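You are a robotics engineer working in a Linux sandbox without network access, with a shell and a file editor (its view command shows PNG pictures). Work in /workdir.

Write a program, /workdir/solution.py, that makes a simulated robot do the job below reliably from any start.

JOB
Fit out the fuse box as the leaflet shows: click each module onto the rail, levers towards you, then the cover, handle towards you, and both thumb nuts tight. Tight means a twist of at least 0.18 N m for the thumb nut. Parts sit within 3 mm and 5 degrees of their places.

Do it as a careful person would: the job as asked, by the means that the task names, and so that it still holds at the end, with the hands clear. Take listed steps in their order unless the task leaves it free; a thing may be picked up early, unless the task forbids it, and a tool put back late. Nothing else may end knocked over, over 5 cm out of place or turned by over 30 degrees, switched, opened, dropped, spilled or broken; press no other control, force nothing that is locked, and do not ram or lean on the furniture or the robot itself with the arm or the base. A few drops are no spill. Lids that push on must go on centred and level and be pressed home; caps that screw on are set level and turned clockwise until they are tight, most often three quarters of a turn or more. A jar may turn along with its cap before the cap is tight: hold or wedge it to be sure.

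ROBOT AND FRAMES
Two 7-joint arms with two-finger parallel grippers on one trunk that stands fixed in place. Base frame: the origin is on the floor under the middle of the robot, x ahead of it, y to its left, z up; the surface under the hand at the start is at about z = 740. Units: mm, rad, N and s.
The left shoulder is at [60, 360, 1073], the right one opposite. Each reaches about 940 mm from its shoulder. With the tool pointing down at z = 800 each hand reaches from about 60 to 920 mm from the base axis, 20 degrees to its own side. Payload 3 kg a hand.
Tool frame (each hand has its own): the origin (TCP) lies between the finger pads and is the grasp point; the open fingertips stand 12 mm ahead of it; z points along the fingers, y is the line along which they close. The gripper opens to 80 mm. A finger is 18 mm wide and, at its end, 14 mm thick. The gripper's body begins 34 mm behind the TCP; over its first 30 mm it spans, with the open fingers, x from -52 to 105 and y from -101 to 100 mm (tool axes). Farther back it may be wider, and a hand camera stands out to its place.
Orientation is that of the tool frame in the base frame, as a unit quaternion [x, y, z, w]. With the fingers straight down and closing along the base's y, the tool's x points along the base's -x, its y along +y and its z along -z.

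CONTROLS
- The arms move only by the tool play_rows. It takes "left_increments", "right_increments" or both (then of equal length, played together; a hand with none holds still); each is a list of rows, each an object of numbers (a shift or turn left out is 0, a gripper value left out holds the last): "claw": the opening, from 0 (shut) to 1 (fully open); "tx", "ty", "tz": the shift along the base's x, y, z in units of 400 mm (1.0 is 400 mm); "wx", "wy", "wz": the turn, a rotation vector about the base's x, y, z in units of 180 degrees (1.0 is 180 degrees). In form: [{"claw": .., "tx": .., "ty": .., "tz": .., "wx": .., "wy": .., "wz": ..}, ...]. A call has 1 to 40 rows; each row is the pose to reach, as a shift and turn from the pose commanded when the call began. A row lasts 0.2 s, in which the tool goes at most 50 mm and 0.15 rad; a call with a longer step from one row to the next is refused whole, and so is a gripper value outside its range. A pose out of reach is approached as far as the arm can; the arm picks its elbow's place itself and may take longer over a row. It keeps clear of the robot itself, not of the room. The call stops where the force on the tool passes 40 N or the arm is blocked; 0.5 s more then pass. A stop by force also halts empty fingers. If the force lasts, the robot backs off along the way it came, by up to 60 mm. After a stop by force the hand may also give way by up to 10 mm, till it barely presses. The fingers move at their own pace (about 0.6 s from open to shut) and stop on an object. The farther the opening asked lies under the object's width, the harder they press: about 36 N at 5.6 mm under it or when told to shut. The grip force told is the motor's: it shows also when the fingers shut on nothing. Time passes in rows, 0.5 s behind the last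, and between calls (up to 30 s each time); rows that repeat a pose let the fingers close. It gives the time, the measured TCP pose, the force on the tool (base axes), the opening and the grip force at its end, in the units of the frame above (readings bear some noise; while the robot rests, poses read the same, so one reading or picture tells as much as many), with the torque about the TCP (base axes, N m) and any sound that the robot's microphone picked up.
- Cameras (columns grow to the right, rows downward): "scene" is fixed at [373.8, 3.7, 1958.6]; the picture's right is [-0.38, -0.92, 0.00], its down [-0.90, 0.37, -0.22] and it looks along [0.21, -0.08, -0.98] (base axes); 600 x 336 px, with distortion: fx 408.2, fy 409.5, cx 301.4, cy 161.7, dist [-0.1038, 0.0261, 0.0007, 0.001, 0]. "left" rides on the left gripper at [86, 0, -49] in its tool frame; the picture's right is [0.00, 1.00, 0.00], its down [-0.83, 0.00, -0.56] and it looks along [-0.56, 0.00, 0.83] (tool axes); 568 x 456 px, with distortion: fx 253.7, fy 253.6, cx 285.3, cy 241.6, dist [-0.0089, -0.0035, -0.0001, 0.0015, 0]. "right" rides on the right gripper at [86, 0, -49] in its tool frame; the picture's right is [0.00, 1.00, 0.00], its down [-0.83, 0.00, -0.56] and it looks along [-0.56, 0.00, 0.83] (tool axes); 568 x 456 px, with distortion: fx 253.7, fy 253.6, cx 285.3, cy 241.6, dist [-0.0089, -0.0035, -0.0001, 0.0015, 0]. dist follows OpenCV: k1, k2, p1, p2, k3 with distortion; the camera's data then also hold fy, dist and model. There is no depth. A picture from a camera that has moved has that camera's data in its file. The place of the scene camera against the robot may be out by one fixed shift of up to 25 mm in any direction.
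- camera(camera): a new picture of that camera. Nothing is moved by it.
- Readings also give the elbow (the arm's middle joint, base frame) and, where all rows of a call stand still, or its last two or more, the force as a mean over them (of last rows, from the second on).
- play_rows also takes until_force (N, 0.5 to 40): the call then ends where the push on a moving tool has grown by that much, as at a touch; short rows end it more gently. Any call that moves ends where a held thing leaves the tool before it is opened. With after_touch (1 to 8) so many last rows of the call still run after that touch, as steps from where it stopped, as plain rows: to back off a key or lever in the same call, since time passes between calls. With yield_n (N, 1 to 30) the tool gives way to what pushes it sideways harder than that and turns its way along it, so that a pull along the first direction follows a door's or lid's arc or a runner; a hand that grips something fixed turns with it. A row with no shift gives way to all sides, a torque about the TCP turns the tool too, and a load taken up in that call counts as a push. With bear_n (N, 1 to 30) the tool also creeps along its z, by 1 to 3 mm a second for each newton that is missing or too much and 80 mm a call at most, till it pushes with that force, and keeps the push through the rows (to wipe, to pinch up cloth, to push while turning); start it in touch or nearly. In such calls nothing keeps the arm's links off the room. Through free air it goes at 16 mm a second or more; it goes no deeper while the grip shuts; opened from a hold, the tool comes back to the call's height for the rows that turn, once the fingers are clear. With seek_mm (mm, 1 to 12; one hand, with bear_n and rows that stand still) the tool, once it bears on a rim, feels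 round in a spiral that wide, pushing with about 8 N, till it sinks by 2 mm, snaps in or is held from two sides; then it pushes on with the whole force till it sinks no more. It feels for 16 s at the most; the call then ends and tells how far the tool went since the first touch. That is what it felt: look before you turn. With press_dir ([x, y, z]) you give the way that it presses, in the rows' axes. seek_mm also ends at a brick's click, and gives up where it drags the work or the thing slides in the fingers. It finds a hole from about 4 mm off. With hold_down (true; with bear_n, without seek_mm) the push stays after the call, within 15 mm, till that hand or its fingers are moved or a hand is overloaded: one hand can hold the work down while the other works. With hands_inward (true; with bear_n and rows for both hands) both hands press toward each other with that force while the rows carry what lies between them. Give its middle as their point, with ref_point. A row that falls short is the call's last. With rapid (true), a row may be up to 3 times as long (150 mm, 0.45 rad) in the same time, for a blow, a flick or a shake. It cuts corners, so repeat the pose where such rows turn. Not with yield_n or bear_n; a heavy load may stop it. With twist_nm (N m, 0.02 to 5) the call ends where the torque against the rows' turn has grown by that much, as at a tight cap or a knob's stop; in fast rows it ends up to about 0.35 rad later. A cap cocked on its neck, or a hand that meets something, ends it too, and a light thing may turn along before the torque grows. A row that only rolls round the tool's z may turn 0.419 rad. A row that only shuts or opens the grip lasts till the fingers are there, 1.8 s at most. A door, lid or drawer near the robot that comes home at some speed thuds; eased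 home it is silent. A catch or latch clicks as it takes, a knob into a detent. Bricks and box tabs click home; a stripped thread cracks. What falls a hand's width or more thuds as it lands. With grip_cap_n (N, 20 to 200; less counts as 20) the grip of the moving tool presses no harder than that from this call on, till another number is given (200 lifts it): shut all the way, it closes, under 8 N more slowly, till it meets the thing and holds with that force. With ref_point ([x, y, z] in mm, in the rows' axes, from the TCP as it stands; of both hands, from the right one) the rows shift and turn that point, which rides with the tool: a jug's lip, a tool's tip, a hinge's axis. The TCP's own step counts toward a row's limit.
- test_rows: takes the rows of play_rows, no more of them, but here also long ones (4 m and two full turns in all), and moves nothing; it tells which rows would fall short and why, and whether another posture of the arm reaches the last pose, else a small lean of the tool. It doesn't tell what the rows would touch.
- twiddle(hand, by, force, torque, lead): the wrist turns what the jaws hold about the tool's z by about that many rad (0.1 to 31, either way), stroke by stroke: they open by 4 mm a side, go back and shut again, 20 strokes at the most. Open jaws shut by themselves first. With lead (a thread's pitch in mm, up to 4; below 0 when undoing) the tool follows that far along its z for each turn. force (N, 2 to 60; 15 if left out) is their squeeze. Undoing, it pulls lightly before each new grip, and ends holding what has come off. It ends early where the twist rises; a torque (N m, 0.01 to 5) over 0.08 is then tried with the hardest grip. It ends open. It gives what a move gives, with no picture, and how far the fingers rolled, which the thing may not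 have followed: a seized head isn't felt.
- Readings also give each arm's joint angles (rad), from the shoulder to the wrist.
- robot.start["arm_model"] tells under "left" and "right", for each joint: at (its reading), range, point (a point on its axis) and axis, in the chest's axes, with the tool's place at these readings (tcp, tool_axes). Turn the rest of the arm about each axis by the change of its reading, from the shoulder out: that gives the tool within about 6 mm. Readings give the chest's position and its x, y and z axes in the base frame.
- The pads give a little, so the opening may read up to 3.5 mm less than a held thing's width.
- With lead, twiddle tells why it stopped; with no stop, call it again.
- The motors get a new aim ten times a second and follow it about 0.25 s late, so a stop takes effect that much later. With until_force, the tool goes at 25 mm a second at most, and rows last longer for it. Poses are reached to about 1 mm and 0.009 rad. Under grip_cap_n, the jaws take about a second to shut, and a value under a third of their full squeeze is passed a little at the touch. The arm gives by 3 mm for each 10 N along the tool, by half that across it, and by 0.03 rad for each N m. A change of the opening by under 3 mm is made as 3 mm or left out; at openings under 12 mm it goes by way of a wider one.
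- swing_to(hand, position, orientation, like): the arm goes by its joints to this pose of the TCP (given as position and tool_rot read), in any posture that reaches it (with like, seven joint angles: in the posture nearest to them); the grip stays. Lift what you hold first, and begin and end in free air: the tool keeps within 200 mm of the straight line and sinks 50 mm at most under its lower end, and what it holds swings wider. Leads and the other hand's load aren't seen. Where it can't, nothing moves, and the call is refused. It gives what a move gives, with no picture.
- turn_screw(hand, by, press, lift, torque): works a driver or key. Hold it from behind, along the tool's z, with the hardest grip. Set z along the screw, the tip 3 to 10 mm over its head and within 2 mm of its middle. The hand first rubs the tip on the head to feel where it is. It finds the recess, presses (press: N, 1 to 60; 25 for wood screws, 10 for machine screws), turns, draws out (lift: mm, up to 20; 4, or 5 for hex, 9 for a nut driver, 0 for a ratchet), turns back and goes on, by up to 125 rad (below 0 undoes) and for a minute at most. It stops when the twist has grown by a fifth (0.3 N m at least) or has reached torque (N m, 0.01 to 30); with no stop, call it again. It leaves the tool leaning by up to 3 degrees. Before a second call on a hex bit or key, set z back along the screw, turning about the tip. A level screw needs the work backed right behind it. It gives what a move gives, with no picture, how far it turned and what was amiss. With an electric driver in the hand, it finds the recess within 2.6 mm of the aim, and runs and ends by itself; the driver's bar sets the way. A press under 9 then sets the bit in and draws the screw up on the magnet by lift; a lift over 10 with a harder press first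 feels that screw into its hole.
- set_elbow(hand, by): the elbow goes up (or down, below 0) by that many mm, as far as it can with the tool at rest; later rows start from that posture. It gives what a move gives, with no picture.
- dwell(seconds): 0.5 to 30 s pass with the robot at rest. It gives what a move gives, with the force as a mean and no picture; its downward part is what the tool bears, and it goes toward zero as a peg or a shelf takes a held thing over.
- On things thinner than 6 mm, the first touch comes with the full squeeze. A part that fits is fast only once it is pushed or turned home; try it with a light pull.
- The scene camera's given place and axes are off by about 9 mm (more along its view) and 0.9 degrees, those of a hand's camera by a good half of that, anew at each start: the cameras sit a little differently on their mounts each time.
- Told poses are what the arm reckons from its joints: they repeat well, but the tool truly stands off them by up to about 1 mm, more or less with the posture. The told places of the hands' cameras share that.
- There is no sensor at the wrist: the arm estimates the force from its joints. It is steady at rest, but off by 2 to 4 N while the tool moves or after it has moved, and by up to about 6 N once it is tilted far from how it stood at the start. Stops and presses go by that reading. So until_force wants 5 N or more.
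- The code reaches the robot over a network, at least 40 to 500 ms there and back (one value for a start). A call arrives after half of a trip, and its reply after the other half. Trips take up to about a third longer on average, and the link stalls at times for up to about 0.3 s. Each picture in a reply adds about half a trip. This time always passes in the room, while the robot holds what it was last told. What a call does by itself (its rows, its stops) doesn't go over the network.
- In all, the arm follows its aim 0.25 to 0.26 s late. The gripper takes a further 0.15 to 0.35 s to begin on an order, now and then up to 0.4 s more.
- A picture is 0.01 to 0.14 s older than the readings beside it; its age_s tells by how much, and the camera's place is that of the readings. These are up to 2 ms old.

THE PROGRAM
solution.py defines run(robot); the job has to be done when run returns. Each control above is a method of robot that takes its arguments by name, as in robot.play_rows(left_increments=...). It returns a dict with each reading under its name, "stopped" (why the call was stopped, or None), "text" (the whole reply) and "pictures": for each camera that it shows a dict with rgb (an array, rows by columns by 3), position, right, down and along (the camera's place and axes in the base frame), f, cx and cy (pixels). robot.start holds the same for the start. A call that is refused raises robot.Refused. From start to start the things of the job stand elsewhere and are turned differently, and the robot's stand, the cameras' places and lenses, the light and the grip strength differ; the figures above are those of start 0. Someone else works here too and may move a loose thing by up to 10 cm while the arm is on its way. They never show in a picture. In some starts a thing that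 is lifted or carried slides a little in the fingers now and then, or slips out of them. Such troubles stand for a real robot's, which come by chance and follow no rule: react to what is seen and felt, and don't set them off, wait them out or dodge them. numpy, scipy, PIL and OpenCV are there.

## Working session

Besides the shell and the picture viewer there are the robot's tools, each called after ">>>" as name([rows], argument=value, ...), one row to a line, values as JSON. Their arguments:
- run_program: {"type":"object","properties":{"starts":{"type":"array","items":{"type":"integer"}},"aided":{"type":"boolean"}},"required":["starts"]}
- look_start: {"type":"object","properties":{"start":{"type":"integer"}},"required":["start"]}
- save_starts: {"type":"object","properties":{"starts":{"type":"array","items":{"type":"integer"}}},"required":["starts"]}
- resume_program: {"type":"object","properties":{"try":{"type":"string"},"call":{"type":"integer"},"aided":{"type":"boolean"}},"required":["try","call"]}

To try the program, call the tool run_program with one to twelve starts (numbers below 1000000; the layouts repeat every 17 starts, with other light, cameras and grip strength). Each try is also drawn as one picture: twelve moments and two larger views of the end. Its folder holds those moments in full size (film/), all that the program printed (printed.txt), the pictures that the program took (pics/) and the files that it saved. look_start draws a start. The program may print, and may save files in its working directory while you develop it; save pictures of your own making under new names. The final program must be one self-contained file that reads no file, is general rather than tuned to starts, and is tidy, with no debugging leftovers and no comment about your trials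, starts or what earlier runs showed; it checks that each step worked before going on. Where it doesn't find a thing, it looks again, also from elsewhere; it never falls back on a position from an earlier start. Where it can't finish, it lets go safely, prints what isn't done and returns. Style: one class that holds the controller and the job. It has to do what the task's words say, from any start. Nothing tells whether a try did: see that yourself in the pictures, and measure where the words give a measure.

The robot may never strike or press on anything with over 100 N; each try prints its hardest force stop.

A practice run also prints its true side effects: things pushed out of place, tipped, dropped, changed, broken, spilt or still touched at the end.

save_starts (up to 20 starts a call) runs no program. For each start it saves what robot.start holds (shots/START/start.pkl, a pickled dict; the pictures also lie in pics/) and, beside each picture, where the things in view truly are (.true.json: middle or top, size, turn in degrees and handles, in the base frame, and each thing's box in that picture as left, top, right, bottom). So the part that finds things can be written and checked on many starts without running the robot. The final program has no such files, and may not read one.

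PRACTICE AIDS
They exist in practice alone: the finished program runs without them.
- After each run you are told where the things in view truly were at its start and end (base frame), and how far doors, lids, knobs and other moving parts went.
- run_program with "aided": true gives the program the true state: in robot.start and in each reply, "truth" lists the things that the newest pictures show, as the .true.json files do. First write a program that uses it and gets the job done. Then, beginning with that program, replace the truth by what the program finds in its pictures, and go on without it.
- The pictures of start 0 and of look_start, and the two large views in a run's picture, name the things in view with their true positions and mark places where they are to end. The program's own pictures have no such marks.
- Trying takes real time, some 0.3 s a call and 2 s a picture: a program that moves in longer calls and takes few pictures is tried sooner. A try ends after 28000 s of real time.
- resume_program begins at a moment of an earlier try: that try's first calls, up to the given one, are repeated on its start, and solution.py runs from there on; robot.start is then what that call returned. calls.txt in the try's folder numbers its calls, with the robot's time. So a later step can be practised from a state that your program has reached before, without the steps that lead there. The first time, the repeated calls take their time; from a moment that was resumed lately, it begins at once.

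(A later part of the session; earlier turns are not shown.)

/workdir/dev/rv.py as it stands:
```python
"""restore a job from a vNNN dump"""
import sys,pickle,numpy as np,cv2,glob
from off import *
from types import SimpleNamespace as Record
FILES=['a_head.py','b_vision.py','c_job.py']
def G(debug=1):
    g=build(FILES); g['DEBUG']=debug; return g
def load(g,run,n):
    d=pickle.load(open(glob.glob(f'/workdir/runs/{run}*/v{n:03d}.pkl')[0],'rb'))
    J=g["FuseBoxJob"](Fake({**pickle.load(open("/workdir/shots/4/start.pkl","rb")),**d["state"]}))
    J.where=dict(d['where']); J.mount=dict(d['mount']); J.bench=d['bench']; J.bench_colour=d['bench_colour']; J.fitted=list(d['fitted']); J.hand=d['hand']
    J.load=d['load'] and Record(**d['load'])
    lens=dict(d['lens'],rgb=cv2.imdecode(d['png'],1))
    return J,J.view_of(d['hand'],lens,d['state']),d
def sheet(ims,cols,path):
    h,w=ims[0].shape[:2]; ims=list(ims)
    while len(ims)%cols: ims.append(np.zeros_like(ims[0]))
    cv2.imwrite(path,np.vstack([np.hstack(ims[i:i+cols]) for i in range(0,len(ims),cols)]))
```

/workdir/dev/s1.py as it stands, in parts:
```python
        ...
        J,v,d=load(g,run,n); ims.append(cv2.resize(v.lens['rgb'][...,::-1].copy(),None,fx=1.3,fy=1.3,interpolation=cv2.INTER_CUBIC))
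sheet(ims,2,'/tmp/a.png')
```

```bash
cd /workdir; sed -n '455,505p;578,582p' runs/027_start27/printed.txt | cut -c1-170; echo ...; sed -n '612,672p' runs/027_start27/printed.txt | cut -c1-170
```

```text
      > l [ 420.  -159.3  920. ] miss [-0.8 -1.2  0.  -0.2  0.1 -0.1] F [-0.7 -1.8  0.5] w 44.5 swing [ 0.97  0.43  0.    1.89 -0.    0.83 -0.6 ] got [ 0.93  0.43  0.04  
      > l [ 420.  -159.3  841.4] miss [ 0.5  1.1  0.6 -0.1  0.  -0.2] F [-0.2 -4.1 -0.4] w 44.5 
  [v059] left [ 420.5 -158.2  842. ] t 388.5 cpu 52
    grip blue 0.89 [64, 65, 65, 65, 64, 65, 64, 64, 14, 66, 14, 64] [-0.4   0.36  0.04  0.08  1.09 -0.01]
      > l [ 419.5 -157.7  789.5] miss [ 0.9 -0.2 11.6  0.6  0.2 -0.1] F [ 0.1 -1.5  0.3] w 44.5 {'until_force': 8} stopped in row 20 (left hand): the force on the tool ch
      > l [ 419.5 -157.7  789.5] miss [ 0.8  0.  11.9  0.3 -0.2  0.4] F [ 0.4 -2.6  1. ] w 44.5 {'until_force': 8} stopped in row 3 (left hand): the force on the tool cha
      > l [ 420.3 -157.7  801.4] miss [0. 0. 0. 0. 0. 0.] F [ 0.4 -2.7  0. ] w 57.5 
      > l [ 420.  -157.3  854.4] miss [-0.4 -0.1 -0.7  0.   0.   0. ] F [-0.8 -1.   0.7] w 57.5 
  plan blue weighed (42, 2) cpu 54
      0 left part [ 420. -160.  740.] [0. 0. 1.] grip [ 0.  0. 61.] w 45 lean 0 yaw -90 posture [548.  35.  10.] cost 0.12
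      1 left part [639. -81. 759.] [-0.  0.  1.] grip [ 0.  0. 61.] w 45 lean 0 yaw -90 posture [642.  49.  -8.] cost 4.02
      > l [ 419.6 -157.4  920. ] miss [0.  0.3 0.2 0.  0.  0. ] F [-2.  -0.9  0.4] w 57.5 
      > l [ 420. -160.  920.] miss [ 0.1 -0.1 -0.2  0.2  0.  -0.2] F [-2.  -0.7  0. ] w 57.5 swing [ 0.97  0.43  0.    1.89 -0.    0.83 -0.61] got [ 0.93  0.43  0.03  1.8
  [v060] left [ 420.1 -160.1  919.8] t 400.2 cpu 54
    found blue 0.97 0.45 [ 420.1 -159.6  740. ] [-0. -0.  1.] 1 of 1
      > l [ 420.1 -159.5  846. ] miss [ 0.3  0.1  0.8 -0.2  0.2  0.1] F [-1. -1.  0.] w 57.5 
  [v061] left [ 420.4 -159.4  846.8] t 401.6 cpu 54
    found blue 0.93 0.49 [ 420.4 -159.4  740. ] [-0. -0.  1.] 0 of 1
      > l [ 420.5 -159.4  801. ] miss [-0.6 -0.4 -0.2  0.  -0.2  0.2] F [ 0.4 -1.9  1.8] w 57.5 {'until_force': 8}
      > l [ 419.9 -159.8  800.8] miss [0. 0. 0. 0. 0. 0.] F [-0.2 -1.8  2.3] w 44.5 
      > l [ 419.9 -159.8  830.8] miss [ 0.   0.5 -0.2  0.   0.   0. ] F [ 0.2 -0.3 -2.3] w 44.5 
      > l [ 419.9 -159.3  920. ] miss [-0.2 -0.1  0.1  0.1 -0.1  0. ] F [ 0.4 -1.9 -1.2] w 44.5 
  plan blue weighed (55, 4) cpu 55
      0 left part [ 420. -159.  859.] [0. 0. 1.] grip [ 0.  -0.4 60.8] w 45 lean 0 yaw -89 posture [546.  47.  11.] cost 0.0
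      242 left part [ 420. -160.  740.] [0. 0. 1.] grip [ 0.  -0.4 60.8] w 45 lean 0 yaw -90 posture [549.  35.  10.] cost 0.12
      242 left part [ 420. -160.  740.] [0. 0. 1.] grip [ 0.  0. 61.] w 45 lean 0 yaw -90 posture [548.  35.  10.] cost 0.12
      1 left part [639. -81. 759.] [-0.  0.  1.] grip [ 0.  0. 61.] w 45 lean 0 yaw -90 posture [642.  49.  -8.] cost 4.02
      > l [ 420.  -160.4  920. ] miss [-0.5 -0.3 -0.4 -0.  -0.2  0.1] F [-0.1 -1.4 -0.6] w 44.5 swing [ 0.97  0.43  0.    1.89 -0.    0.83 -0.6 ] got [ 0.95  0.43  0.02  
      > l [ 420.  -160.4  840.8] miss [0.7 0.2 0.6 0.  0.1 0.2] F [-0.1 -2.3  0.7] w 44.5 
  [v062] left [ 420.7 -160.2  841.4] t 411.7 cpu 55
    grip blue 0.9 [61, 62, 61, 61, 62, 61, 60, 61, 15, 21, 14, 16] [-0.38  0.12  0.54  0.31  0.89  0.01]
      > l [ 419.5 -159.1  789.4] miss [ 0.4 -0.8 11.4 -0.   0.1 -0.3] F [ 0.6 -1.6  0.5] w 44.5 {'until_force': 8} stopped in row 21 (left hand): the force on the tool ch
      > l [ 419.5 -159.1  789.4] miss [ 0.1 -0.5 11.4 -0.   0.1 -0.3] F [ 0.6 -0.5  0.7] w 44.5 {'until_force': 8} stopped in row 4 (left hand): the force on the tool cha
      > l [ 419.6 -159.6  800.8] miss [ 0.   0.  -0.1  0.   0.   0. ] F [ 0.6 -0.8  0.5] w 57.5 
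      > l [ 419.4 -158.9  853.7] miss [-0.2  0.5  0.   0.   0.   0. ] F [-0.3 -4.  -1.1] w 57.5 
  plan blue weighed (42, 2) cpu 56
      0 left part [ 420. -160.  740.] [0. 0. 1.] grip [ 0.  0. 61.] w 45 lean 0 yaw -90 posture [548.  35.  10.] cost 0.12
      1 left part [639. -81. 759.] [-0.  0.  1.] grip [ 0.  0. 61.] w 45 lean 0 yaw -90 posture [642.  49.  -8.] cost 4.02
      > l [ 419.2 -158.4  920. ] miss [-0.2  0.1 -0.6  0.   0.   0. ] F [ 1.2 -2.4  0.6] w 57.5 
      > l [ 420. -160.  920.] miss [ 0.2 -0.4  0.1 -0.2  0.   0.2] F [ 0.8 -1.5 -0.3] w 57.5 swing [ 0.97  0.43  0.    1.89 -0.    0.83 -0.61] got [ 0.91  0.43  0.06  1.8
  [v063] left [ 420.2 -160.4  920.1] t 423.6 cpu 56
    found blue 0.97 0.46 [ 419.7 -160.2  740. ] [-0. -0.  1.] 0 of 1
      > l [ 419.8 -160.2  846. ] miss [ 0.1 -0.   0.4  0.   0.1 -0.2] F [-0.4 -2.1  0.1] w 57.5 
  [v064] left [ 419.9 -160.2  846.4] t 425.0 cpu 56
    found blue 0.92 0.47 [ 419.8 -160.1  740. ] [-0. -0.  1.] 0 of 1
      > l [ 419.9 -160.1  801. ] miss [ 0.   0.5 -0.9  0.3  0.   0.1] F [ 0.9 -3.3  0.2] w 57.5 {'until_force': 8}
      > l [ 419.9 -159.6  800.1] miss [ 0.   0.  -0.1  0.   0.   0. ] F [ 1.3 -3.5  0.1] w 44.5 
      > l [ 419.9 -159.6  830. ] miss [-0.1  0.   1.1  0.   0.   0. ] F [ 0.6 -2.  -2.7] w 44.5 
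      > l [ 419.8 -159.6  920. ] miss [ 0.   0.  -0.7 -0.2  0.   0. ] F [ 0.  -3.3 -2.1] w 44.5 
  plan blue weighed (55, 4) cpu 57
      0 left part [ 420. -160.  859.] [-0. -0.  1.] grip [ 0.   0.5 60. ] w 45 lean 0 yaw -90 posture [547.  47.  10.] cost 0.0
    grip blue 0.63 [52, 52, 52, 51, 46, 49, 50, 21, 18, 23, 20, 21] [-0.06  0.05 -0.01 -0.05 -0.04  0.03]
    case 0.69 342 [638.5  -62.87 739.42] 0.04
      > l [639.7 -93.  849.5] miss [-0.8 -0.1 42.8 -0.   0.3  0.2] F [ 1.3 -2.1 -1.6] w 44.5 {'until_force': 8} stopped in row 10 (left hand): the force on the tool chang
      > l [639.7 -93.  849.5] miss [-0.6 -0.2 42.7  0.1  0.2  0.2] F [ 1.2 -2.2  0.2] w 44.5 {'until_force': 8} stopped in row 2 (left hand): the force on the tool change
      > l [639.1 -93.2 904.2] miss [-0.1 -0.1  0.2  0.   0.   0. ] F [ 1.5 -2.3 -2.5] w 44.5 
...
  [v082] left [620.3 399.9 979.9] t 531.5 cpu 67
      > l [ 400.  560. 1050.] miss [-0.2 -0.6  0.1 -0.  -0.5  0.2] F [ 0.  -2.6 -0.3] w 79.6 swing [-0.53 -0.45 -0.    2.58 -0.    1.   -0.53] got [-0.51 -0.45 -0.02  2.5
      > r [ 480. -520. 1000.] miss [ 0.1 -0.2 -0.2 -0.1  0.1 -0.1] F [-0.8  1.1 -0.2] w 79.9 swing [-0.34 -0.11 -0.    2.37 -0.07  1.05 -0.31] got [-0.35 -0.11  0.01  2.3
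  [v083] right [ 480.1 -520.2  999.8] t 535.1 cpu 67
      > r [ 730. -500. 1000.] miss [ 0.   0.   0.   0.1  0.  -0.2] F [-1.7  1.4 -0.4] w 79.9 swing [-0.2   0.53  0.    1.48 -0.02  1.21 -0.19] got [-0.21  0.53  0.01  1.4
  [v084] right [ 730. -500. 1000.] t 537.6 cpu 67
      > r [ 720. -200. 1000.] miss [-0.4  0.3  0.   0.  -0.1  0. ] F [1.3 1.3 0.3] w 79.9 swing [ 0.23  0.52 -0.    1.51  0.02  1.2   0.22] got [0.22 0.52 0.02 1.51 0.01 
  [v085] right [ 719.6 -199.7 1000. ] t 539.3 cpu 67
      > r [ 620. -140.  980.] miss [ 0.1 -0.2 -0.1 -0.2  0.2 -0.1] F [ 1.4  2.8 -0.3] w 79.9 swing [ 0.48  0.25 -0.15  2.    0.27  0.89  1.56] got [ 0.46  0.25 -0.13  2. 
  [v086] right [ 620.1 -140.2  979.9] t 542.0 cpu 67
      > r [ 480. -160. 1000.] miss [ 0.   0.1  0.4 -0.1  0.1  0.2] F [ 0.   0.6 -0.7] w 79.9 swing [ 0.41 -0.03 -0.    2.25  0.11  1.16  0.35] got [ 0.44 -0.02 -0.03  2.2
  [v087] right [ 480.  -159.9 1000.4] t 544.5 cpu 67
      > r [ 620. -170.  980.] miss [ 0.2  0.4  0.1  0.  -0.1  0.2] F [-2.2  1.8  0.3] w 79.9 swing [ 0.37  0.26 -0.    1.96 -0.19  0.99 -1.09] got [ 0.35  0.26  0.01  1.9
  [v088] right [ 620.2 -169.6  980.1] t 547.3 cpu 67
      > r [ 620. -480.  980.] miss [ 0.7  0.6  0.1  0.1  0.2 -0.2] F [-0.2  2.1 -0.5] w 79.9 swing [-0.21  0.18  0.    2.09  0.    0.88 -1.78] got [-0.2   0.18 -0.01  2.0
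  [v089] right [ 620.7 -479.4  980.1] t 549.9 cpu 67
    found assembly 0.85 0.14 [638.2 -62.7 739.7] [-0.  0.  1.] 0 of 1
    found leaflet 0.82 0.42 [ 839.6 -103.3  740. ] [-0.5  -0.    0.87] 0 of 1
    found cover 0.92 1.12 [ 657.  -465.2  740.4] [-0.  0.  1.] -46 of 1
    found yellow 0.92 0.35 [696.5 273.8 747.4] [-0.  0.  1.] 0 of 1
    found holder 0.67 0.81 [638.4 251.8 739.7] [0. 0. 1.] 0 of 2
    found blank 0.89 0.82 [435.6  70.2 748.5] [0. 1. 0.] -169 of 1
    found first nut 0.95 0.83 [ 457.1 -272.8  740. ] [-0.  0.  1.] 115 of 1
    found second nut 0.95 0.7 [ 541.4 -383.8  739.9] [0. 0. 1.] -109 of 1
    found blue 0.83 0.6 [ 421.1 -163.6  748.5] [ 0.  1. -0.] 2 of 3
  plan blue weighed (57, 4) cpu 77
      0 right part [ 421. -164.  748.] [ 0.  1. -0.] grip [ 0.   7.9 60.5] w 45 lean 13 yaw -268 posture [ 326.   12. -109.] cost 1.18
      242 right part [ 450. -160.  740.] [0. 0. 1.] grip [ 0.   7.9 60.5] w 45 lean 77 yaw 90 posture [552.  97.  27.] cost 2.57
      242 left part [ 450. -160.  740.] [0. 0. 1.] grip [ 0.  0. 61.] w 45 lean 0 yaw -90 posture [566.  37.   8.] cost 0.2
      1 left part [638. -81. 759.] [-0.  0.  1.] grip [ 0.  0. 61.] w 45 lean 0 yaw -90 posture [641.  49.  -8.] cost 4.11
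      > r [ 620.7 -479.4  980.1] miss [-0.4 -0.7  0.   0.   0.   0. ] F [-0.2  2.8  0.1] w 58.1 
      > r [ 423.4 -234.2  920. ] miss [-0.6 -0.1 -0.3 -0.3 -0.1 -0.2] F [-0.1  1.8 -0.3] w 58.1 swing [ 0.28 -0.22  0.02  2.79  0.43  0.56 -1.67] got [ 0.27 -0.23  0.03  
  [v090] right [ 422.8 -234.3  919.7] t 563.5 cpu 77
    found blue 0.97 0.78 [ 420.8 -163.6  748.5] [-0.  1.  0.] 2 of 1
      > r [ 423.1 -234.1  800.3] miss [ 0.6 -0.2  0.5  0.3 -0.2  0.2] F [0.6 0.8 0.8] w 58.1 
  [v091] right [ 423.7 -234.3  800.8] t 565.1 cpu 77
    found blue 0.85 0.49 [ 420.9 -163.3  748.5] [0. 1. 0.] 2 of 1
      > r [ 422.9 -223.7  756.4] miss [-0.2  0.3 -0.2 -0.2  0.2  0.2] F [-0.9  2.5  0.8] w 58.1 {'until_force': 8}
      > r [ 422.7 -223.4  756.2] miss [ 0.  -0.1  0.1  0.1  0.3 -0.1] F [-0.7  3.6 -0.2] w 44.5 
      > r [ 422.7 -223.5  786.3] miss [-0.3  0.2 -0.2  0.   0.   0. ] F [ 0.   1.6 -1.2] w 44.5 
      > r [ 422.4 -223.3  920. ] miss [ 0.5 -0.6  0.3 -0.2 -0.   0. ] F [ 1.3  3.  -2.4] w 44.5 
  plan blue weighed (57, 4) cpu 78
      0 right part [ 421. -164.  912.] [-0.  1.  0.] grip [ 0.   7.8 60.2] w 45 lean 13 yaw -268 posture [297.  32. -49.] cost 0.0
      242 right part [ 450. -160.  740.] [0. 0. 1.] grip [ 0.   7.8 60.2] w 45 lean 77 yaw 90 posture [552.  97.  27.] cost 2.58
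      242 left part [ 450. -160.  740.] [0. 0. 1.] grip [ 0.  0. 61.] w 45 lean 0 yaw -90 posture [566.  37.   8.] cost 0.2
      1 left part [638. -81. 759.] [-0.  0.  1.] grip [ 0.  0. 61.] w 45 lean 0 yaw -90 posture [641.  49.  -8.] cost 4.11
    via [78. 63. 48. 33. 20.  9.  1. -5. -6. -3.  5. 18. 35.] [ 363.17 -175.33  957.21] 0.00020932564586439393
      > r [ 363.2 -175.3  957.2] miss [-0.4 -0.1  0.1 -0.2 -0.1 -0. ] F [-1.5  1.4 -1.2] w 44.5 swing [ 0.71  0.07  0.01  2.32 -0.31  1.54 -0.84] got [ 0.62  0.07  0.11  
      > r [ 450.  -152.2  920. ] miss [-0.3 -0.2  0.1  0.2  0.2 -0.1] F [0.3 1.  0.3] w 44.5 swing [ 0.84  0.54  0.    1.97 -0.74  1.83 -0.43] got [ 0.84  0.53 -0.01  1.9
      > r [ 450.  -152.2  840.2] miss [ 2.8  0.9 31.9 -1.   1.1 -0.3] F [-0.2  1.1  7.1] w 44.5  stopped in row 3 (right hand): the force on the tool passed its limit at 
[579 s] Setback: the right hand didn't get through: stopped in row 3 (right hand): the force on the tool passed its limit at 40 N (the readings are from after the stop); 
      > r [ 452.8 -151.3  920. ] miss [ 0.1 -1.2 -0.7 -0.  -0.4  0.1] F [ 0.4  0.5 -0.5] w 44.5 
  plan blue weighed (57, 4) cpu 79
      0 right part [ 452. -161.  859.] [-0. -0.  1.] grip [ 0.   7.8 60.2] w 45 lean 78 yaw 90 posture [532. 106.  20.] cost 0.0
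      242 right part [ 450. -160.  740.] [0. 0. 1.] grip [ 0.   7.8 60.2] w 45 lean 77 yaw 90 posture [552.  97.  27.] cost 2.58
      242 left part [ 450. -160.  740.] [0. 0. 1.] grip [ 0.  0. 61.] w 45 lean 0 yaw -90 posture [566.  37.   8.] cost 0.2
      1 left part [638. -81. 759.] [-0.  0.  1.] grip [ 0.  0. 61.] w 45 lean 0 yaw -90 posture [641.  49.  -8.] cost 4.11
      > r [ 450.  -152.2  920. ] miss [-0.1 -0.5 -0.6 -0.1  0.3 -0.1] F [ 1.5  1.2 -0.2] w 44.5 swing [ 0.84  0.54  0.    1.97 -0.74  1.83 -0.43] got [ 0.84  0.54  0.    
      > r [ 450.  -152.2  840.2] miss [ 2.2  1.1 30.7 -1.4  2.2  0.3] F [-2.2 -0.2  5.7] w 44.5  stopped in row 3 (right hand): the force on the tool passed its limit at 
[583 s] Setback: the right hand didn't get through: stopped in row 3 (right hand): the force on the tool passed its limit at 49 N (the readings are from after the stop); 
      > r [ 452.2 -151.1  920. ] miss [ 0.6 -1.  -0.3  0.1 -0.2 -0.1] F [-1.6  0.4 -0.9] w 44.5 
```

```bash
cd /workdir; sed -n '516,540p' runs/027_start33/printed.txt | cut -c1-220
```

```text
== blue 607.5
  plan blue weighed (30, 2) cpu 75
      0 right part [508.  33. 747.] [-0.  0.  1.] grip [ 0.  0. 61.] w 45 lean 0 yaw -253 posture [512.  32. -20.] cost 0.14
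      1 right part [ 675. -187.  759.] [-0.  0.  1.] grip [ 0.  0. 61.] w 45 lean 0 yaw -270 posture [553.  38. -29.] cost 4.06
      > r [ 674.6 -153.2  920. ] miss [ 0.  -0.1  0.   0.   0.   0. ] F [ 1.3 -0.3 -0.1] w 57.8 
      > r [507.9  33.4 920. ] miss [ 0.3 -0.3  0.1 -0.3 -0.1  0.1] F [0.4 0.4 1.1] w 57.8 swing [ 0.72  0.33  0.    2.04  0.    0.77 -1.14] got [ 0.69  0.33  0.03  2.03 -0.02  0.78 -1.13] 
  [v077] right [508.2  33.1 920.1] t 613.2 cpu 75
    found blue 0.96 0.3 [507.8  33.7 747.3] [0. 0. 1.] 17 of 1
      > r [507.8  33.4 853.3] miss [-0.7  0.2  0.   0.3  0.1 -0.1] F [0.2 0.1 0.8] w 57.8 
  [v078] right [507.1  33.6 853.3] t 616.6 cpu 75
    found blue 0.84 0.32 [507.3  34.3 747. ] [ 0. -0.  1.] 17 of 1
      > r [507.2  34.5 808. ] miss [-0.1  0.6 -0.1 -0.   0.  -0.2] F [ 0.5 -0.6  1.8] w 57.8 {'until_force': 8}
      > r [507.1  35.1 807.9] miss [-0.1  0.   0.2  0.   0.   0. ] F [ 0.3 -0.7  1.7] w 44.5 
      > r [507.   35.1 838.1] miss [ 0.1 -0.8 -0.1 -0.1  0.1 -0. ] F [ 0.4  0.  -0.7] w 44.5 
      > r [507.1  34.3 920. ] miss [ 0.1  0.6  0.6  0.1 -0.1  0. ] F [ 0.4  1.2 -0.8] w 45.2 
  plan blue weighed (34, 4) cpu 76
      0 right part [507.  34. 860.] [-0. -0.  1.] grip [ 0.   0.7 61.1] w 45 lean 0 yaw -253 posture [512.  44. -20.] cost 0.0
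      282 right part [ 510. -160.  740.] [0. 0. 1.] grip [ 0.   0.7 61.1] w 45 lean 0 yaw 90 posture [410.  21. -21.] cost 0.08
      282 right part [ 510. -160.  740.] [0. 0. 1.] grip [ 0.  0. 61.] w 45 lean 0 yaw 90 posture [410.  21. -21.] cost 0.08
      1 right part [ 675. -187.  759.] [-0.  0.  1.] grip [ 0.  0. 61.] w 45 lean 0 yaw -270 posture [553.  38. -29.] cost 4.06
      > r [ 510.  -159.3  920. ] miss [ -2.8 193.9  -0.3  -0.1   0.   16.7] F [0.3 1.1 0. ] w 0.0 swing [ 0.42  0.08  0.    2.41 -0.    0.65 -1.15] got [ 0.66  0.34  0.06  2.04 -0.03  0.78 -1.12] stopped (right hand): th
[628 s] Setback: the blue has slipped out.
      > r [507.2  34.7 959.7] miss [ 0.3 -0.3  0.2  0.   0.   0. ] F [0.8 0.2 0.4] w 0.0 
      > r [507.5  34.4 959.9] miss [ 0.   0.1 -0.1  0.   0.   0. ] F [0.9 0.1 0.4] w 79.9 
      > r [ 480. -520. 1000.] miss [ 0.6  0.7  0.4 -0.1 -0.1  0. ] F [0.6 0.1 0.7] w 79.9 swing [-0.34 -0.11 -0.    2.36 -0.07  1.05 -0.31] got [-0.29 -0.11 -0.05  2.37 -0.07  1.05 -0.3 ] 
```

```bash
cd /workdir; sed -n '505,583p' runs/027_start27/printed.txt | cut -c1-150 | grep -v "^      [0-9]"; echo ...; sed -n '716,803p' runs/027_start27/printed.txt | grep -v "swing \[" | cut -c1-150
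```

```text
      > l [ 420.  -159.5  920. ] miss [-0.5 -0.4 -0.2 -0.3  0.  -0.2] F [-0.5 -3.1 -2.3] w 44.5 swing [ 0.97  0.43  0.    1.89 -0.    0.83 -0.6 ] got 
      > l [ 420.  -159.5  840. ] miss [ 0.7  0.1 -0.   0.3 -0.2 -0.2] F [ 0.4 -0.7  0.3] w 44.5 
  [v065] left [ 420.7 -159.4  840. ] t 435.2 cpu 58
    grip blue 0.89 [63, 64, 64, 63, 64, 63, 63, 60, 13, 64, 13, 24] [-0.17  0.3   0.63  0.08  0.68  0.14]
      > l [ 419.6 -158.6  788.7] miss [ 0.4 -0.5 11.6  0.1  0.2  0.2] F [ 0.5 -2.2  0.9] w 44.5 {'until_force': 8} stopped in row 20 (left hand): the 
      > l [ 419.6 -158.6  788.7] miss [-0.1 -0.1 11.4  0.   0.2  0.3] F [-0.2 -2.5  1.1] w 44.5 {'until_force': 8} stopped in row 4 (left hand): the f
      > l [ 419.5 -158.7  800.1] miss [ 0.  -0.1  0.   0.   0.   0. ] F [-0.2 -2.8  0.7] w 57.5 
      > l [ 419.6 -158.5  853.1] miss [-0.1  0.3  0.3  0.   0.   0. ] F [ 0.3 -2.6 -1. ] w 57.5 
  plan blue weighed (42, 2) cpu 59
      > l [ 419.5 -158.2  920. ] miss [ 0.  -0.1 -0.1 -0.1  0.1  0.1] F [ 1.3 -1.6 -1.5] w 57.5 
      > l [ 420. -160.  920.] miss [-0.1  0.5 -0.2  0.  -0.2 -0.1] F [ 1.5 -1.  -1.3] w 57.5 swing [ 0.97  0.43  0.    1.89 -0.    0.83 -0.61] got [ 0
  [v066] left [ 419.9 -159.5  919.8] t 446.8 cpu 59
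    found blue 0.97 0.46 [ 419.7 -159.5  740. ] [-0. -0.  1.] 0 of 1
      > l [ 419.7 -159.4  846. ] miss [-0.1 -0.8  0.5  0.  -0.2  0.1] F [ 1.3 -2.2  1.3] w 57.5 
  [v067] left [ 419.6 -160.2  846.5] t 448.4 cpu 59
    found blue 0.93 0.4 [ 419.6 -160.1  740. ] [-0. -0.  1.] 0 of 1
      > l [ 419.7 -160.1  801. ] miss [ 0.5  0.1  0.1 -0.   0.4 -0.1] F [ 0.9 -0.8  0.8] w 57.5 {'until_force': 8}
      > l [ 420.2 -160.   801.1] miss [-0.1  0.1 -0.2  0.   0.   0. ] F [ 0.6 -1.   1. ] w 44.5 
      > l [ 420.1 -159.9  830.9] miss [-0.1  0.4 -0.1  0.   0.   0. ] F [ 0.3 -2.1 -0.8] w 44.5 
      > l [ 420.  -159.5  920. ] miss [-0.5  0.1  0.1  0.1  0.1 -0. ] F [ 0.3 -3.1 -4.1] w 44.5 
  plan blue weighed (42, 2) cpu 60
      > l [639.3 -80.7 920. ] miss [0.3 0.1 0.  0.  0.1 0.2] F [-0.5 -1.7 -0.5] w 44.5 swing [ 0.65  0.71 -0.    1.41  0.    1.02 -0.92] got [ 0.67  0
      > l [639.3 -80.7 909.8] miss [-0.5  0.5  0.5 -0.1 -0.3 -0.3] F [-0.2 -2.3  0.7] w 44.5 
      > l [639.3 -80.7 909.8] miss [ 0.  -1.2  0.1  0.   0.1  0.2] F [-0.2 -2.   0.4] w 44.5 
  [v068] left [639.3 -81.9 909.9] t 459.6 cpu 60
    grip blue 0.91 [2, 17, 66, 67, 66, 66, 38, 65, 31, 67, 34, 11] [-0.35  0.2   3.58  0.11  0.27  0.13]
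    case 0.79 375 [639.2  -62.6  739.87] 0.05
      > l [638.9 -79.7 913.4] miss [ 0.4  0.7  0.2  0.1 -0.1 -0.3] F [-0.2 -2.1 -1.1] w 44.5 
  [v069] left [639.3 -79.  913.6] t 461.1 cpu 61
    grip blue 0.93 [76, 76, 76, 76, 76, 53, 76, 74, 34, 38, 37, 28] [-0.07  0.03  0.03 -0.01 -0.02  0.02]
    case 0.8 390 [638.96 -62.5  739.89] 0.12
      > l [638.7 -79.6 837.4] miss [-0.  -0.6 25.9  0.  -0.   0.1] F [-0.1 -1.6  1.6] w 44.5 {'until_force': 8} stopped in row 13 (left hand): the for
      > l [638.7 -79.6 837.4] miss [-0.3 -0.5 24.9  0.   0.1  0.1] F [-0.6 -1.7 -1. ] w 44.5 {'until_force': 8} stopped in row 3 (left hand): the forc
      > l [638.4 -80.1 874.3] miss [ 0.4 -0.2  1.3  0.   0.   0. ] F [-1.8 -0.6 -1.5] w 44.5 
      > l [638.8 -79.6 913.4] miss [-0.2  0.6 -0.3  0.   0.1  0.1] F [ 0.3 -1.3 -1.8] w 44.5 
  [v070] left [638.6 -79.  913.1] t 468.5 cpu 61
    grip blue 0.92 [72, 73, 72, 72, 71, 63, 71, 71, 72, 38, 34, 24] [ 0.05 -0.03  0.04  0.03  0.14  0.03]
    case 0.8 398 [639.11 -62.18 739.9 ] 0.05
      > l [638.8 -79.2 837.5] miss [ 0.1 -0.6 -0.3 -0.1 -0.2 -0.4] F [-0.7 -4.3  0. ] w 44.5 {'until_force': 8}
  [v071] left [638.9 -79.8 837.2] t 473.2 cpu 62
    still 0.74
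      > l [638.8 -79.2 831.5] miss [ 0.2 -0.4  5.  -0.1 -0.6 -0.1] F [-1.8 -3.9  7.8] w 44.5 
      > l [638.8 -79.2 833.5] miss [ 0.5 -0.9  2.8  0.  -0.1 -0.1] F [-1.4 -4.2 10.4] w 44.5 
      > l [638.8 -79.2 833.3] miss [ 0.8 -1.   2.8 -0.1  0.   0.1] F [-1.5 -5.5 14.2] w 44.5 
      > l [638.8 -79.2 833.1] miss [ 0.6 -0.9  2.8 -0.1 -0.4 -0.1] F [-1.1 -7.8 18.7] w 44.5 
      > l [638.8 -79.2 832.9] miss [ 0.8 -1.   1.8 -0.1 -0.  -0.1] F [ 1.5 -8.5 20.4] w 44.5 
      > l [638.8 -79.2 831.7] miss [ 0.3 -0.5  1.2 -0.2 -0.2 -0.1] F [  2.6 -10.1  21.7] w 44.5 
      > l [638.8 -79.2 829.9] miss [ 0.5 -0.5  0.9 -0.2  0.1 -0.1] F [  2.  -10.2  23.3] w 44.5 
      > l [638.8 -79.2 827.8] miss [ 0.4 -0.7  2.5 -0.2 -0.2 -0.2] F [ 2.3 -9.9 28.3] w 44.5 
    pressed 6.83 False
      > l [643.1 -85.6 845.1] miss [ -3.8   5.6 -14.9   0.9   0.9   0.5] F [-1.9 -2.1  8.2] w 44.5 
      > l [639.3 -80.  842.2] miss [ -0.1   1.  -11.6  -0.6   0.3  -0. ] F [  6.1  -7.  -12.1] w 44.5 
      > l [638.8 -79.2 913.5] miss [-0.8 -0.5  7.   0.8  0.4  0.2] F [ 1.  -2.  -2.2] w 44.5  heard: pop
  [v072] left [638.  -79.7 920.5] t 484.9 cpu 62
    grip blue 0.63 [30, 22, 14, 9, 33, 8, 21, 22, 4, 17, 16, 5] [14.29 -0.41 12.29 -0.58  0.75  0.38]
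    case 0.67 318 [638.45 -63.25 739.99] 0.04
      > l [639.5 -93.5 926.1] miss [ 0.7  0.3 -0.  -0.2 -0.1 -0.3] F [ 1.2 -1.  -1.9] w 44.5 
  [v073] left [640.2 -93.2 926.1] t 486.5 cpu 63
    grip blue 0.63 [52, 52, 52, 51, 44, 47, 50, 21, 21, 18, 22, 16] [ 0.05  0.05  0.   -0.12  0.08  0.1 ]
    case 0.66 341 [638.68 -62.78 739.65] -0.01
      > l [639.8 -92.9 849.8] miss [ 0.1 -0.1 42.7 -0.1 -0.1  0.3] F [ 1.1 -0.7 -0.1] w 44.5 {'until_force': 8} stopped in row 10 (left hand): the for
      > l [639.8 -92.9 849.8] miss [ 0.   0.  42.7 -0.1 -0.1  0.2] F [ 0.9 -0.9  0. ] w 44.5 {'until_force': 8} stopped in row 3 (left hand): the forc
      > l [639.8 -92.9 904.5] miss [-0.4  0.4 -0.3  0.   0.   0. ] F [ 1.7 -1.8 -3.1] w 44.5 
      > l [639.8 -93.  925.8] miss [ 0.5 -0.3 -0.1 -0.1 -0.1  0.2] F [ 0.1 -2.  -3.5] w 44.5 
  [v074] left [640.3 -93.3 925.7] t 493.0 cpu 64
    grip blue 0.63 [52, 52, 52, 51, 46, 49, 50, 21, 18, 23, 20, 21] [-0.06  0.05 -0.01 -0.05 -0.04  0.03]
    case 0.69 342 [638.5  -62.87 739.42] 0.04
      > l [639.7 -93.  849.5] miss [-0.8 -0.1 42.8 -0.   0.3  0.2] F [ 1.3 -2.1 -1.6] w 44.5 {'until_force': 8} stopped in row 10 (left hand): the for
      > l [639.7 -93.  849.5] miss [-0.6 -0.2 42.7  0.1  0.2  0.2] F [ 1.2 -2.2  0.2] w 44.5 {'until_force': 8} stopped in row 2 (left hand): the forc
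      > l [639.1 -93.2 904.2] miss [-0.1 -0.1  0.2  0.   0.   0. ] F [ 1.5 -2.3 -2.5] w 44.5 
[498 s] Setback: the blue doesn't click in.
...
[606 s] Setback: the right hand didn't get through: stopped in row 3 (right hand): the force on the tool passed its limit at 42 N (the readings are fr
      > r [ 451.8 -152.5  920. ] miss [ 0.4 -0.3 -0.2 -0.1 -0.1  0.1] F [-1.4  1.1  0.6] w 44.5 
      > r [390.4 -71.8 740. ] miss [ 0.  -0.3 60.1 -0.1 -0.  -0.1] F [-0.3  0.9  1.6] w 44.5 {'until_force': 8} stopped in row 26 (right hand): the fo
      > r [390.4 -71.8 740. ] miss [-0.3 -0.1 59.9  0.   0.   0. ] F [0.3 1.1 1.5] w 44.5 {'until_force': 8} stopped in row 2 (right hand): the force 
      > r [390.1 -71.9 799.9] miss [ 0.8 -0.5 -0.3  0.   0.   0. ] F [-0.6  1.6  2.1] w 57.5 
      > r [391.1 -28.4 817. ] miss [-1.   0.4  0.4  0.   0.   0. ] F [-1.   0.8  0.9] w 57.5 
== blue 618.3
      > r [390.1 -28.  920. ] miss [ 0.4 -0.2 -0.1  0.2  0.1  0.1] F [0.3 1.1 1.2] w 79.6 
  [v092] right [ 479.8 -520.7  999.5] t 622.6 cpu 85
  [v093] right [ 730.3 -499.8  999.9] t 625.1 cpu 85
  [v094] right [ 720.3 -201.1 1000.1] t 627.4 cpu 85
  [v095] right [ 620.4 -140.1  979.9] t 630.8 cpu 85
  [v096] right [ 480.4 -160.2 1000. ] t 633.3 cpu 85
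  [v097] right [ 619.8 -170.1  980.4] t 636.1 cpu 85
  [v098] right [ 620.1 -478.9  979.7] t 638.6 cpu 85
  [v099] left [479.6 400.5 999.4] t 643.6 cpu 85
  [v100] left [739.4 380.4 999.8] t 646.1 cpu 85
  [v101] left [719.3 119.7 999.6] t 647.6 cpu 85
  [v102] left [620.1  59.8 980. ] t 651.0 cpu 85
  [v103] left [480.   79.8 999.6] t 653.4 cpu 85
  [v104] left [620.5 100.3 979.8] t 656.3 cpu 85
  [v105] left [619.5 400.5 980.6] t 658.1 cpu 85
    found assembly 0.85 0.13 [638.  -62.7 739.8] [-0.  0.  1.] 0 of 1
    found leaflet 0.81 0.42 [ 839.5 -103.4  740. ] [-0.5  -0.    0.87] 0 of 1
    found cover 0.92 1.12 [ 657.1 -465.2  740.2] [-0. -0.  1.] -46 of 1
    found yellow 0.92 0.35 [696.5 273.9 747.4] [0. 0. 1.] 0 of 1
    found holder 0.62 0.8 [638.3 252.  739.7] [0. 0. 1.] 0 of 2
    found blank 0.86 0.85 [435.4  70.3 748.6] [0. 1. 0.] -169 of 1
    found first nut 0.95 0.78 [ 456.8 -272.9  740. ] [-0.  0.  1.] 120 of 1
    found second nut 0.93 0.71 [ 541.3 -383.6  740. ] [ 0. -0.  1.] -110 of 1
    found blue 0.87 0.42 [390.6 -78.7 739.9] [ 0. -0.  1.] 1 of 1
  plan blue weighed (42, 2) cpu 94
      0 left part [391. -79. 740.] [ 0. -0.  1.] grip [ 0.  0. 61.] w 45 lean 0 yaw -89 posture [466.  26.   9.] cost 0.12
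      1 left part [638. -81. 759.] [-0.  0.  1.] grip [ 0.  0. 61.] w 45 lean 0 yaw -90 posture [641.  49.  -8.] cost 4.04
      > l [619.5 400.5 980.6] miss [ 0.5 -0.3 -0.6  0.1  0.1  0.1] F [-1.4 -1.7  0.3] w 57.5 
  [v106] left [389.9 -78.7 920.4] t 670.5 cpu 94
    found blue 0.97 0.47 [390.9 -78.4 740. ] [-0. -0.  1.] 1 of 1
      > l [390.9 -78.3 846. ] miss [ 0.4 -0.  -0.4  0.   0.1  0. ] F [-1.5 -0.8  0.5] w 57.5 
  [v107] left [391.3 -78.3 845.6] t 671.9 cpu 94
    found blue 0.93 0.46 [391.  -78.2 740. ] [-0. -0.  1.] 1 of 1
      > l [391.  -78.2 801. ] miss [ 0.2  0.1  0.1  0.   0.1 -0.1] F [ 0.7 -2.8  0.4] w 57.5 {'until_force': 8}
      > l [391.2 -78.1 801.1] miss [ 0.   0.  -0.1  0.  -0.2 -0. ] F [ 0.5 -2.9  0.5] w 44.5 
      > l [391.2 -78.1 831. ] miss [-0.2  0.3 -0.6 -0.   0.2  0. ] F [-0.5 -1.9 -1.1] w 44.5 
      > l [391.  -77.8 920. ] miss [ 0.4 -0.2  0.5  0.   0.   0. ] F [-0.3 -1.2 -1.1] w 44.5 
  plan blue weighed (37, 2) cpu 95
      0 left part [391. -78. 859.] [-0. -0.  1.] grip [ 0.   0.1 61. ] w 45 lean 0 yaw -89 posture [465.  41.   9.] cost 0.0
      1 left part [638. -81. 759.] [-0.  0.  1.] grip [ 0.   0.1 61. ] w 45 lean 0 yaw -90 posture [641.  49.  -8.] cost 4.59
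      > l [638.4 -80.6 909.8] miss [ 0.2  0.   1.   0.  -0.  -0.2] F [-0.1 -1.3 -0.4] w 44.5 
      > l [638.4 -80.6 909.8] miss [ 0.   0.  -1.2  0.  -0.   0.3] F [-0.5 -1.1 -0.8] w 44.5 
  [v108] left [638.4 -80.6 908.6] t 683.0 cpu 95
    grip blue 0.9 [59, 58, 58, 59, 59, 58, 59, 58, 7, 29, 26, 8] [-0.03  0.11  0.17  0.21  0.52  0.03]
    case 0.75 380 [638.53 -62.99 739.69] -0.02
      > l [638.2 -80.3 833.9] miss [-0.1 -0.2  1.2 -0.1  0.1 -0.1] F [-0.6 -1.2  0.2] w 44.5 {'until_force': 8}
  [v109] left [638.1 -80.5 835.1] t 687.5 cpu 96
    still 0.74
      > l [638.2 -80.3 827.9] miss [ 0.1  0.3 -0.3 -0.   0.  -0.1] F [-0.1 -2.   1.1] w 44.5 
      > l [638.2 -80.3 824.6] miss [ 0.1  0.   1.1  0.1 -0.  -0. ] F [ 0.6 -0.1  3.6] w 44.5 
      > l [638.2 -80.3 822.7] miss [ 0.3 -0.1  2.6  0.3  0.  -0. ] F [-1.4  1.6  7.5] w 44.5 
      > l [638.2 -80.3 822.3] miss [ 0.4  0.   1.7 -0.1 -0.2 -0. ] F [-2.4  1.7  9.9] w 44.5 
      > l [638.2 -80.3 821. ] miss [ 0.6  0.2  1.6 -0.1 -0.2 -0. ] F [-1.3  1.8 12.9] w 44.5 
      > l [638.2 -80.3 819.6] miss [ 0.8  0.1  2.9 -0.1 -0.  -0. ] F [-2.8  2.5 17.7] w 44.5 
      > l [638.2 -80.3 819.5] miss [ 0.5 -0.2  0.2 -0.2 -0.  -0. ] F [-1.   4.  16.4] w 44.5  heard: snap
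    pressed -0.17 True
      > l [641.4 -80.5 829.8] miss [ -2.7  -0.1 -10.1   0.3   0.4   0. ] F [0.3 0.  0.2] w 44.5 
      > l [638.7 -80.6 819.7] miss [-0.1 -0.4 -0.1  0.   0.   0. ] F [-1.  -2.4 -0.4] w 57.5 
      > l [638.4 -80.6 872.6] miss [-0.5 -0.  -0.6  0.1  0.1 -0. ] F [-0.3 -2.4 -0.7] w 57.5 
  [v110] left [637.9 -80.6 872. ] t 698.0 cpu 96
    case 0.75 469 [638.72 -63.05 739.88] 0.08
    seated blue 1.0 [ 0.24  0.33 -0.08 -0.11 -0.02  0.09]
[698 s] Fitted: blue.
```

View /workdir/runs/027_start27/film.png

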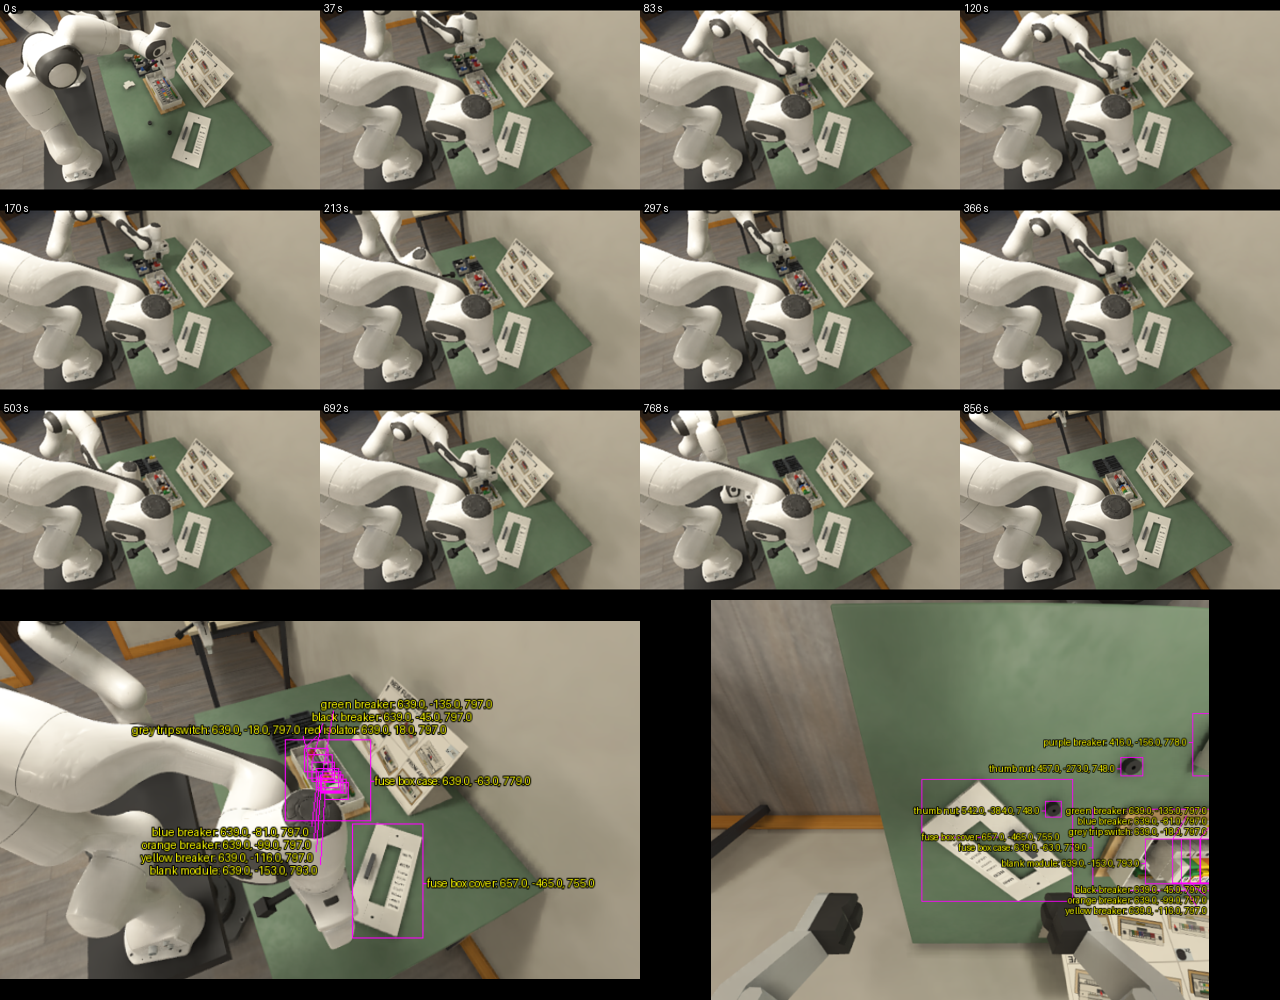

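```bash
cd /workdir/runs; grep -c "heard: snap" */printed.txt | awk -F: '{s+=$2} END {print "snaps in debug logs:", s}'; grep -n "pop" */printed.txt | cut -c1-170; grep -oh "heard: [a-z, ]*" */printed.txt | sed 's/ stopped.*//' | sort | uniq -c; sed -n 536p 027_start33/printed.txt | cut -c150-500
cd ../dev; export OMP_NUM_THREADS=1 OPENBLAS_NUM_THREADS=1; cat > s4.py <<'EOF'
from rv import *
g=G(0)
ims=[]
for n in (78,83,84,90,91,86):
    J,v,d=load(g,'027_start33',n); im=v.lens['rgb'][...,::-1].copy(); cv2.putText(im,f'v{n} {d["hand"]}',(5,20),0,0.7,(0,0,255),2); ims.append(im)
    print(n,[(t['name'],t['centre']) for t in (d['truth'] or []) if 'blue' in t['name']], J.bench.tolist() if n==78 else '')
sheet(ims,3,'/tmp/a.png')
EOF
python3 s4.py
```

```text
snaps in debug logs: 287
013_start66/printed.txt:509:      > r [ 679.  -261.7  835.9] miss [-0.2 -0.4 -3.3 -0.3 -0.1 -0.2] F [ 0.5 -0.7  1.1] w 44.5  heard: pop
023_start126/printed.txt:470:      > r [ 640.4 -161.6  851.1] miss [-0.3 -0.2 -0.2  0.   0.   0. ] F [-0.9 -0.7 -0.2] w 44.3  heard: pop
027_start27/printed.txt:565:      > l [638.8 -79.2 913.5] miss [-0.8 -0.5  7.   0.8  0.4  0.2] F [ 1.  -2.  -2.2] w 44.5  heard: pop
      3 heard: pop
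    287 heard: snap
      9 heard: thud
ot [ 0.66  0.34  0.06  2.04 -0.03  0.78 -1.12] stopped (right hand): the held thing left the tool; the commanded pose is now the measured one heard: thud stopped (right hand): the held thing left the tool; the commanded pose is now the measured one
78 [('blue breaker', [508.0, 33.0, 784.0])] [[1090.0, 470.0], [300.0, 470.0], [290.0, 440.0], [300.0, -800.0], [520.0, -810.0], [1080.0, -800.0], [1100.0, -690.0], [1100.0, 350.0]]
83 [('blue breaker', [178.0, -95.0, 55.0])] 
84 [('blue breaker', [178.0, -95.0, 55.0])] 
90 [('blue breaker', [178.0, -95.0, 55.0])] 
91 [('blue breaker', [178.0, -95.0, 55.0])] 
86 [('blue breaker', [178.0, -95.0, 55.0])] 
```

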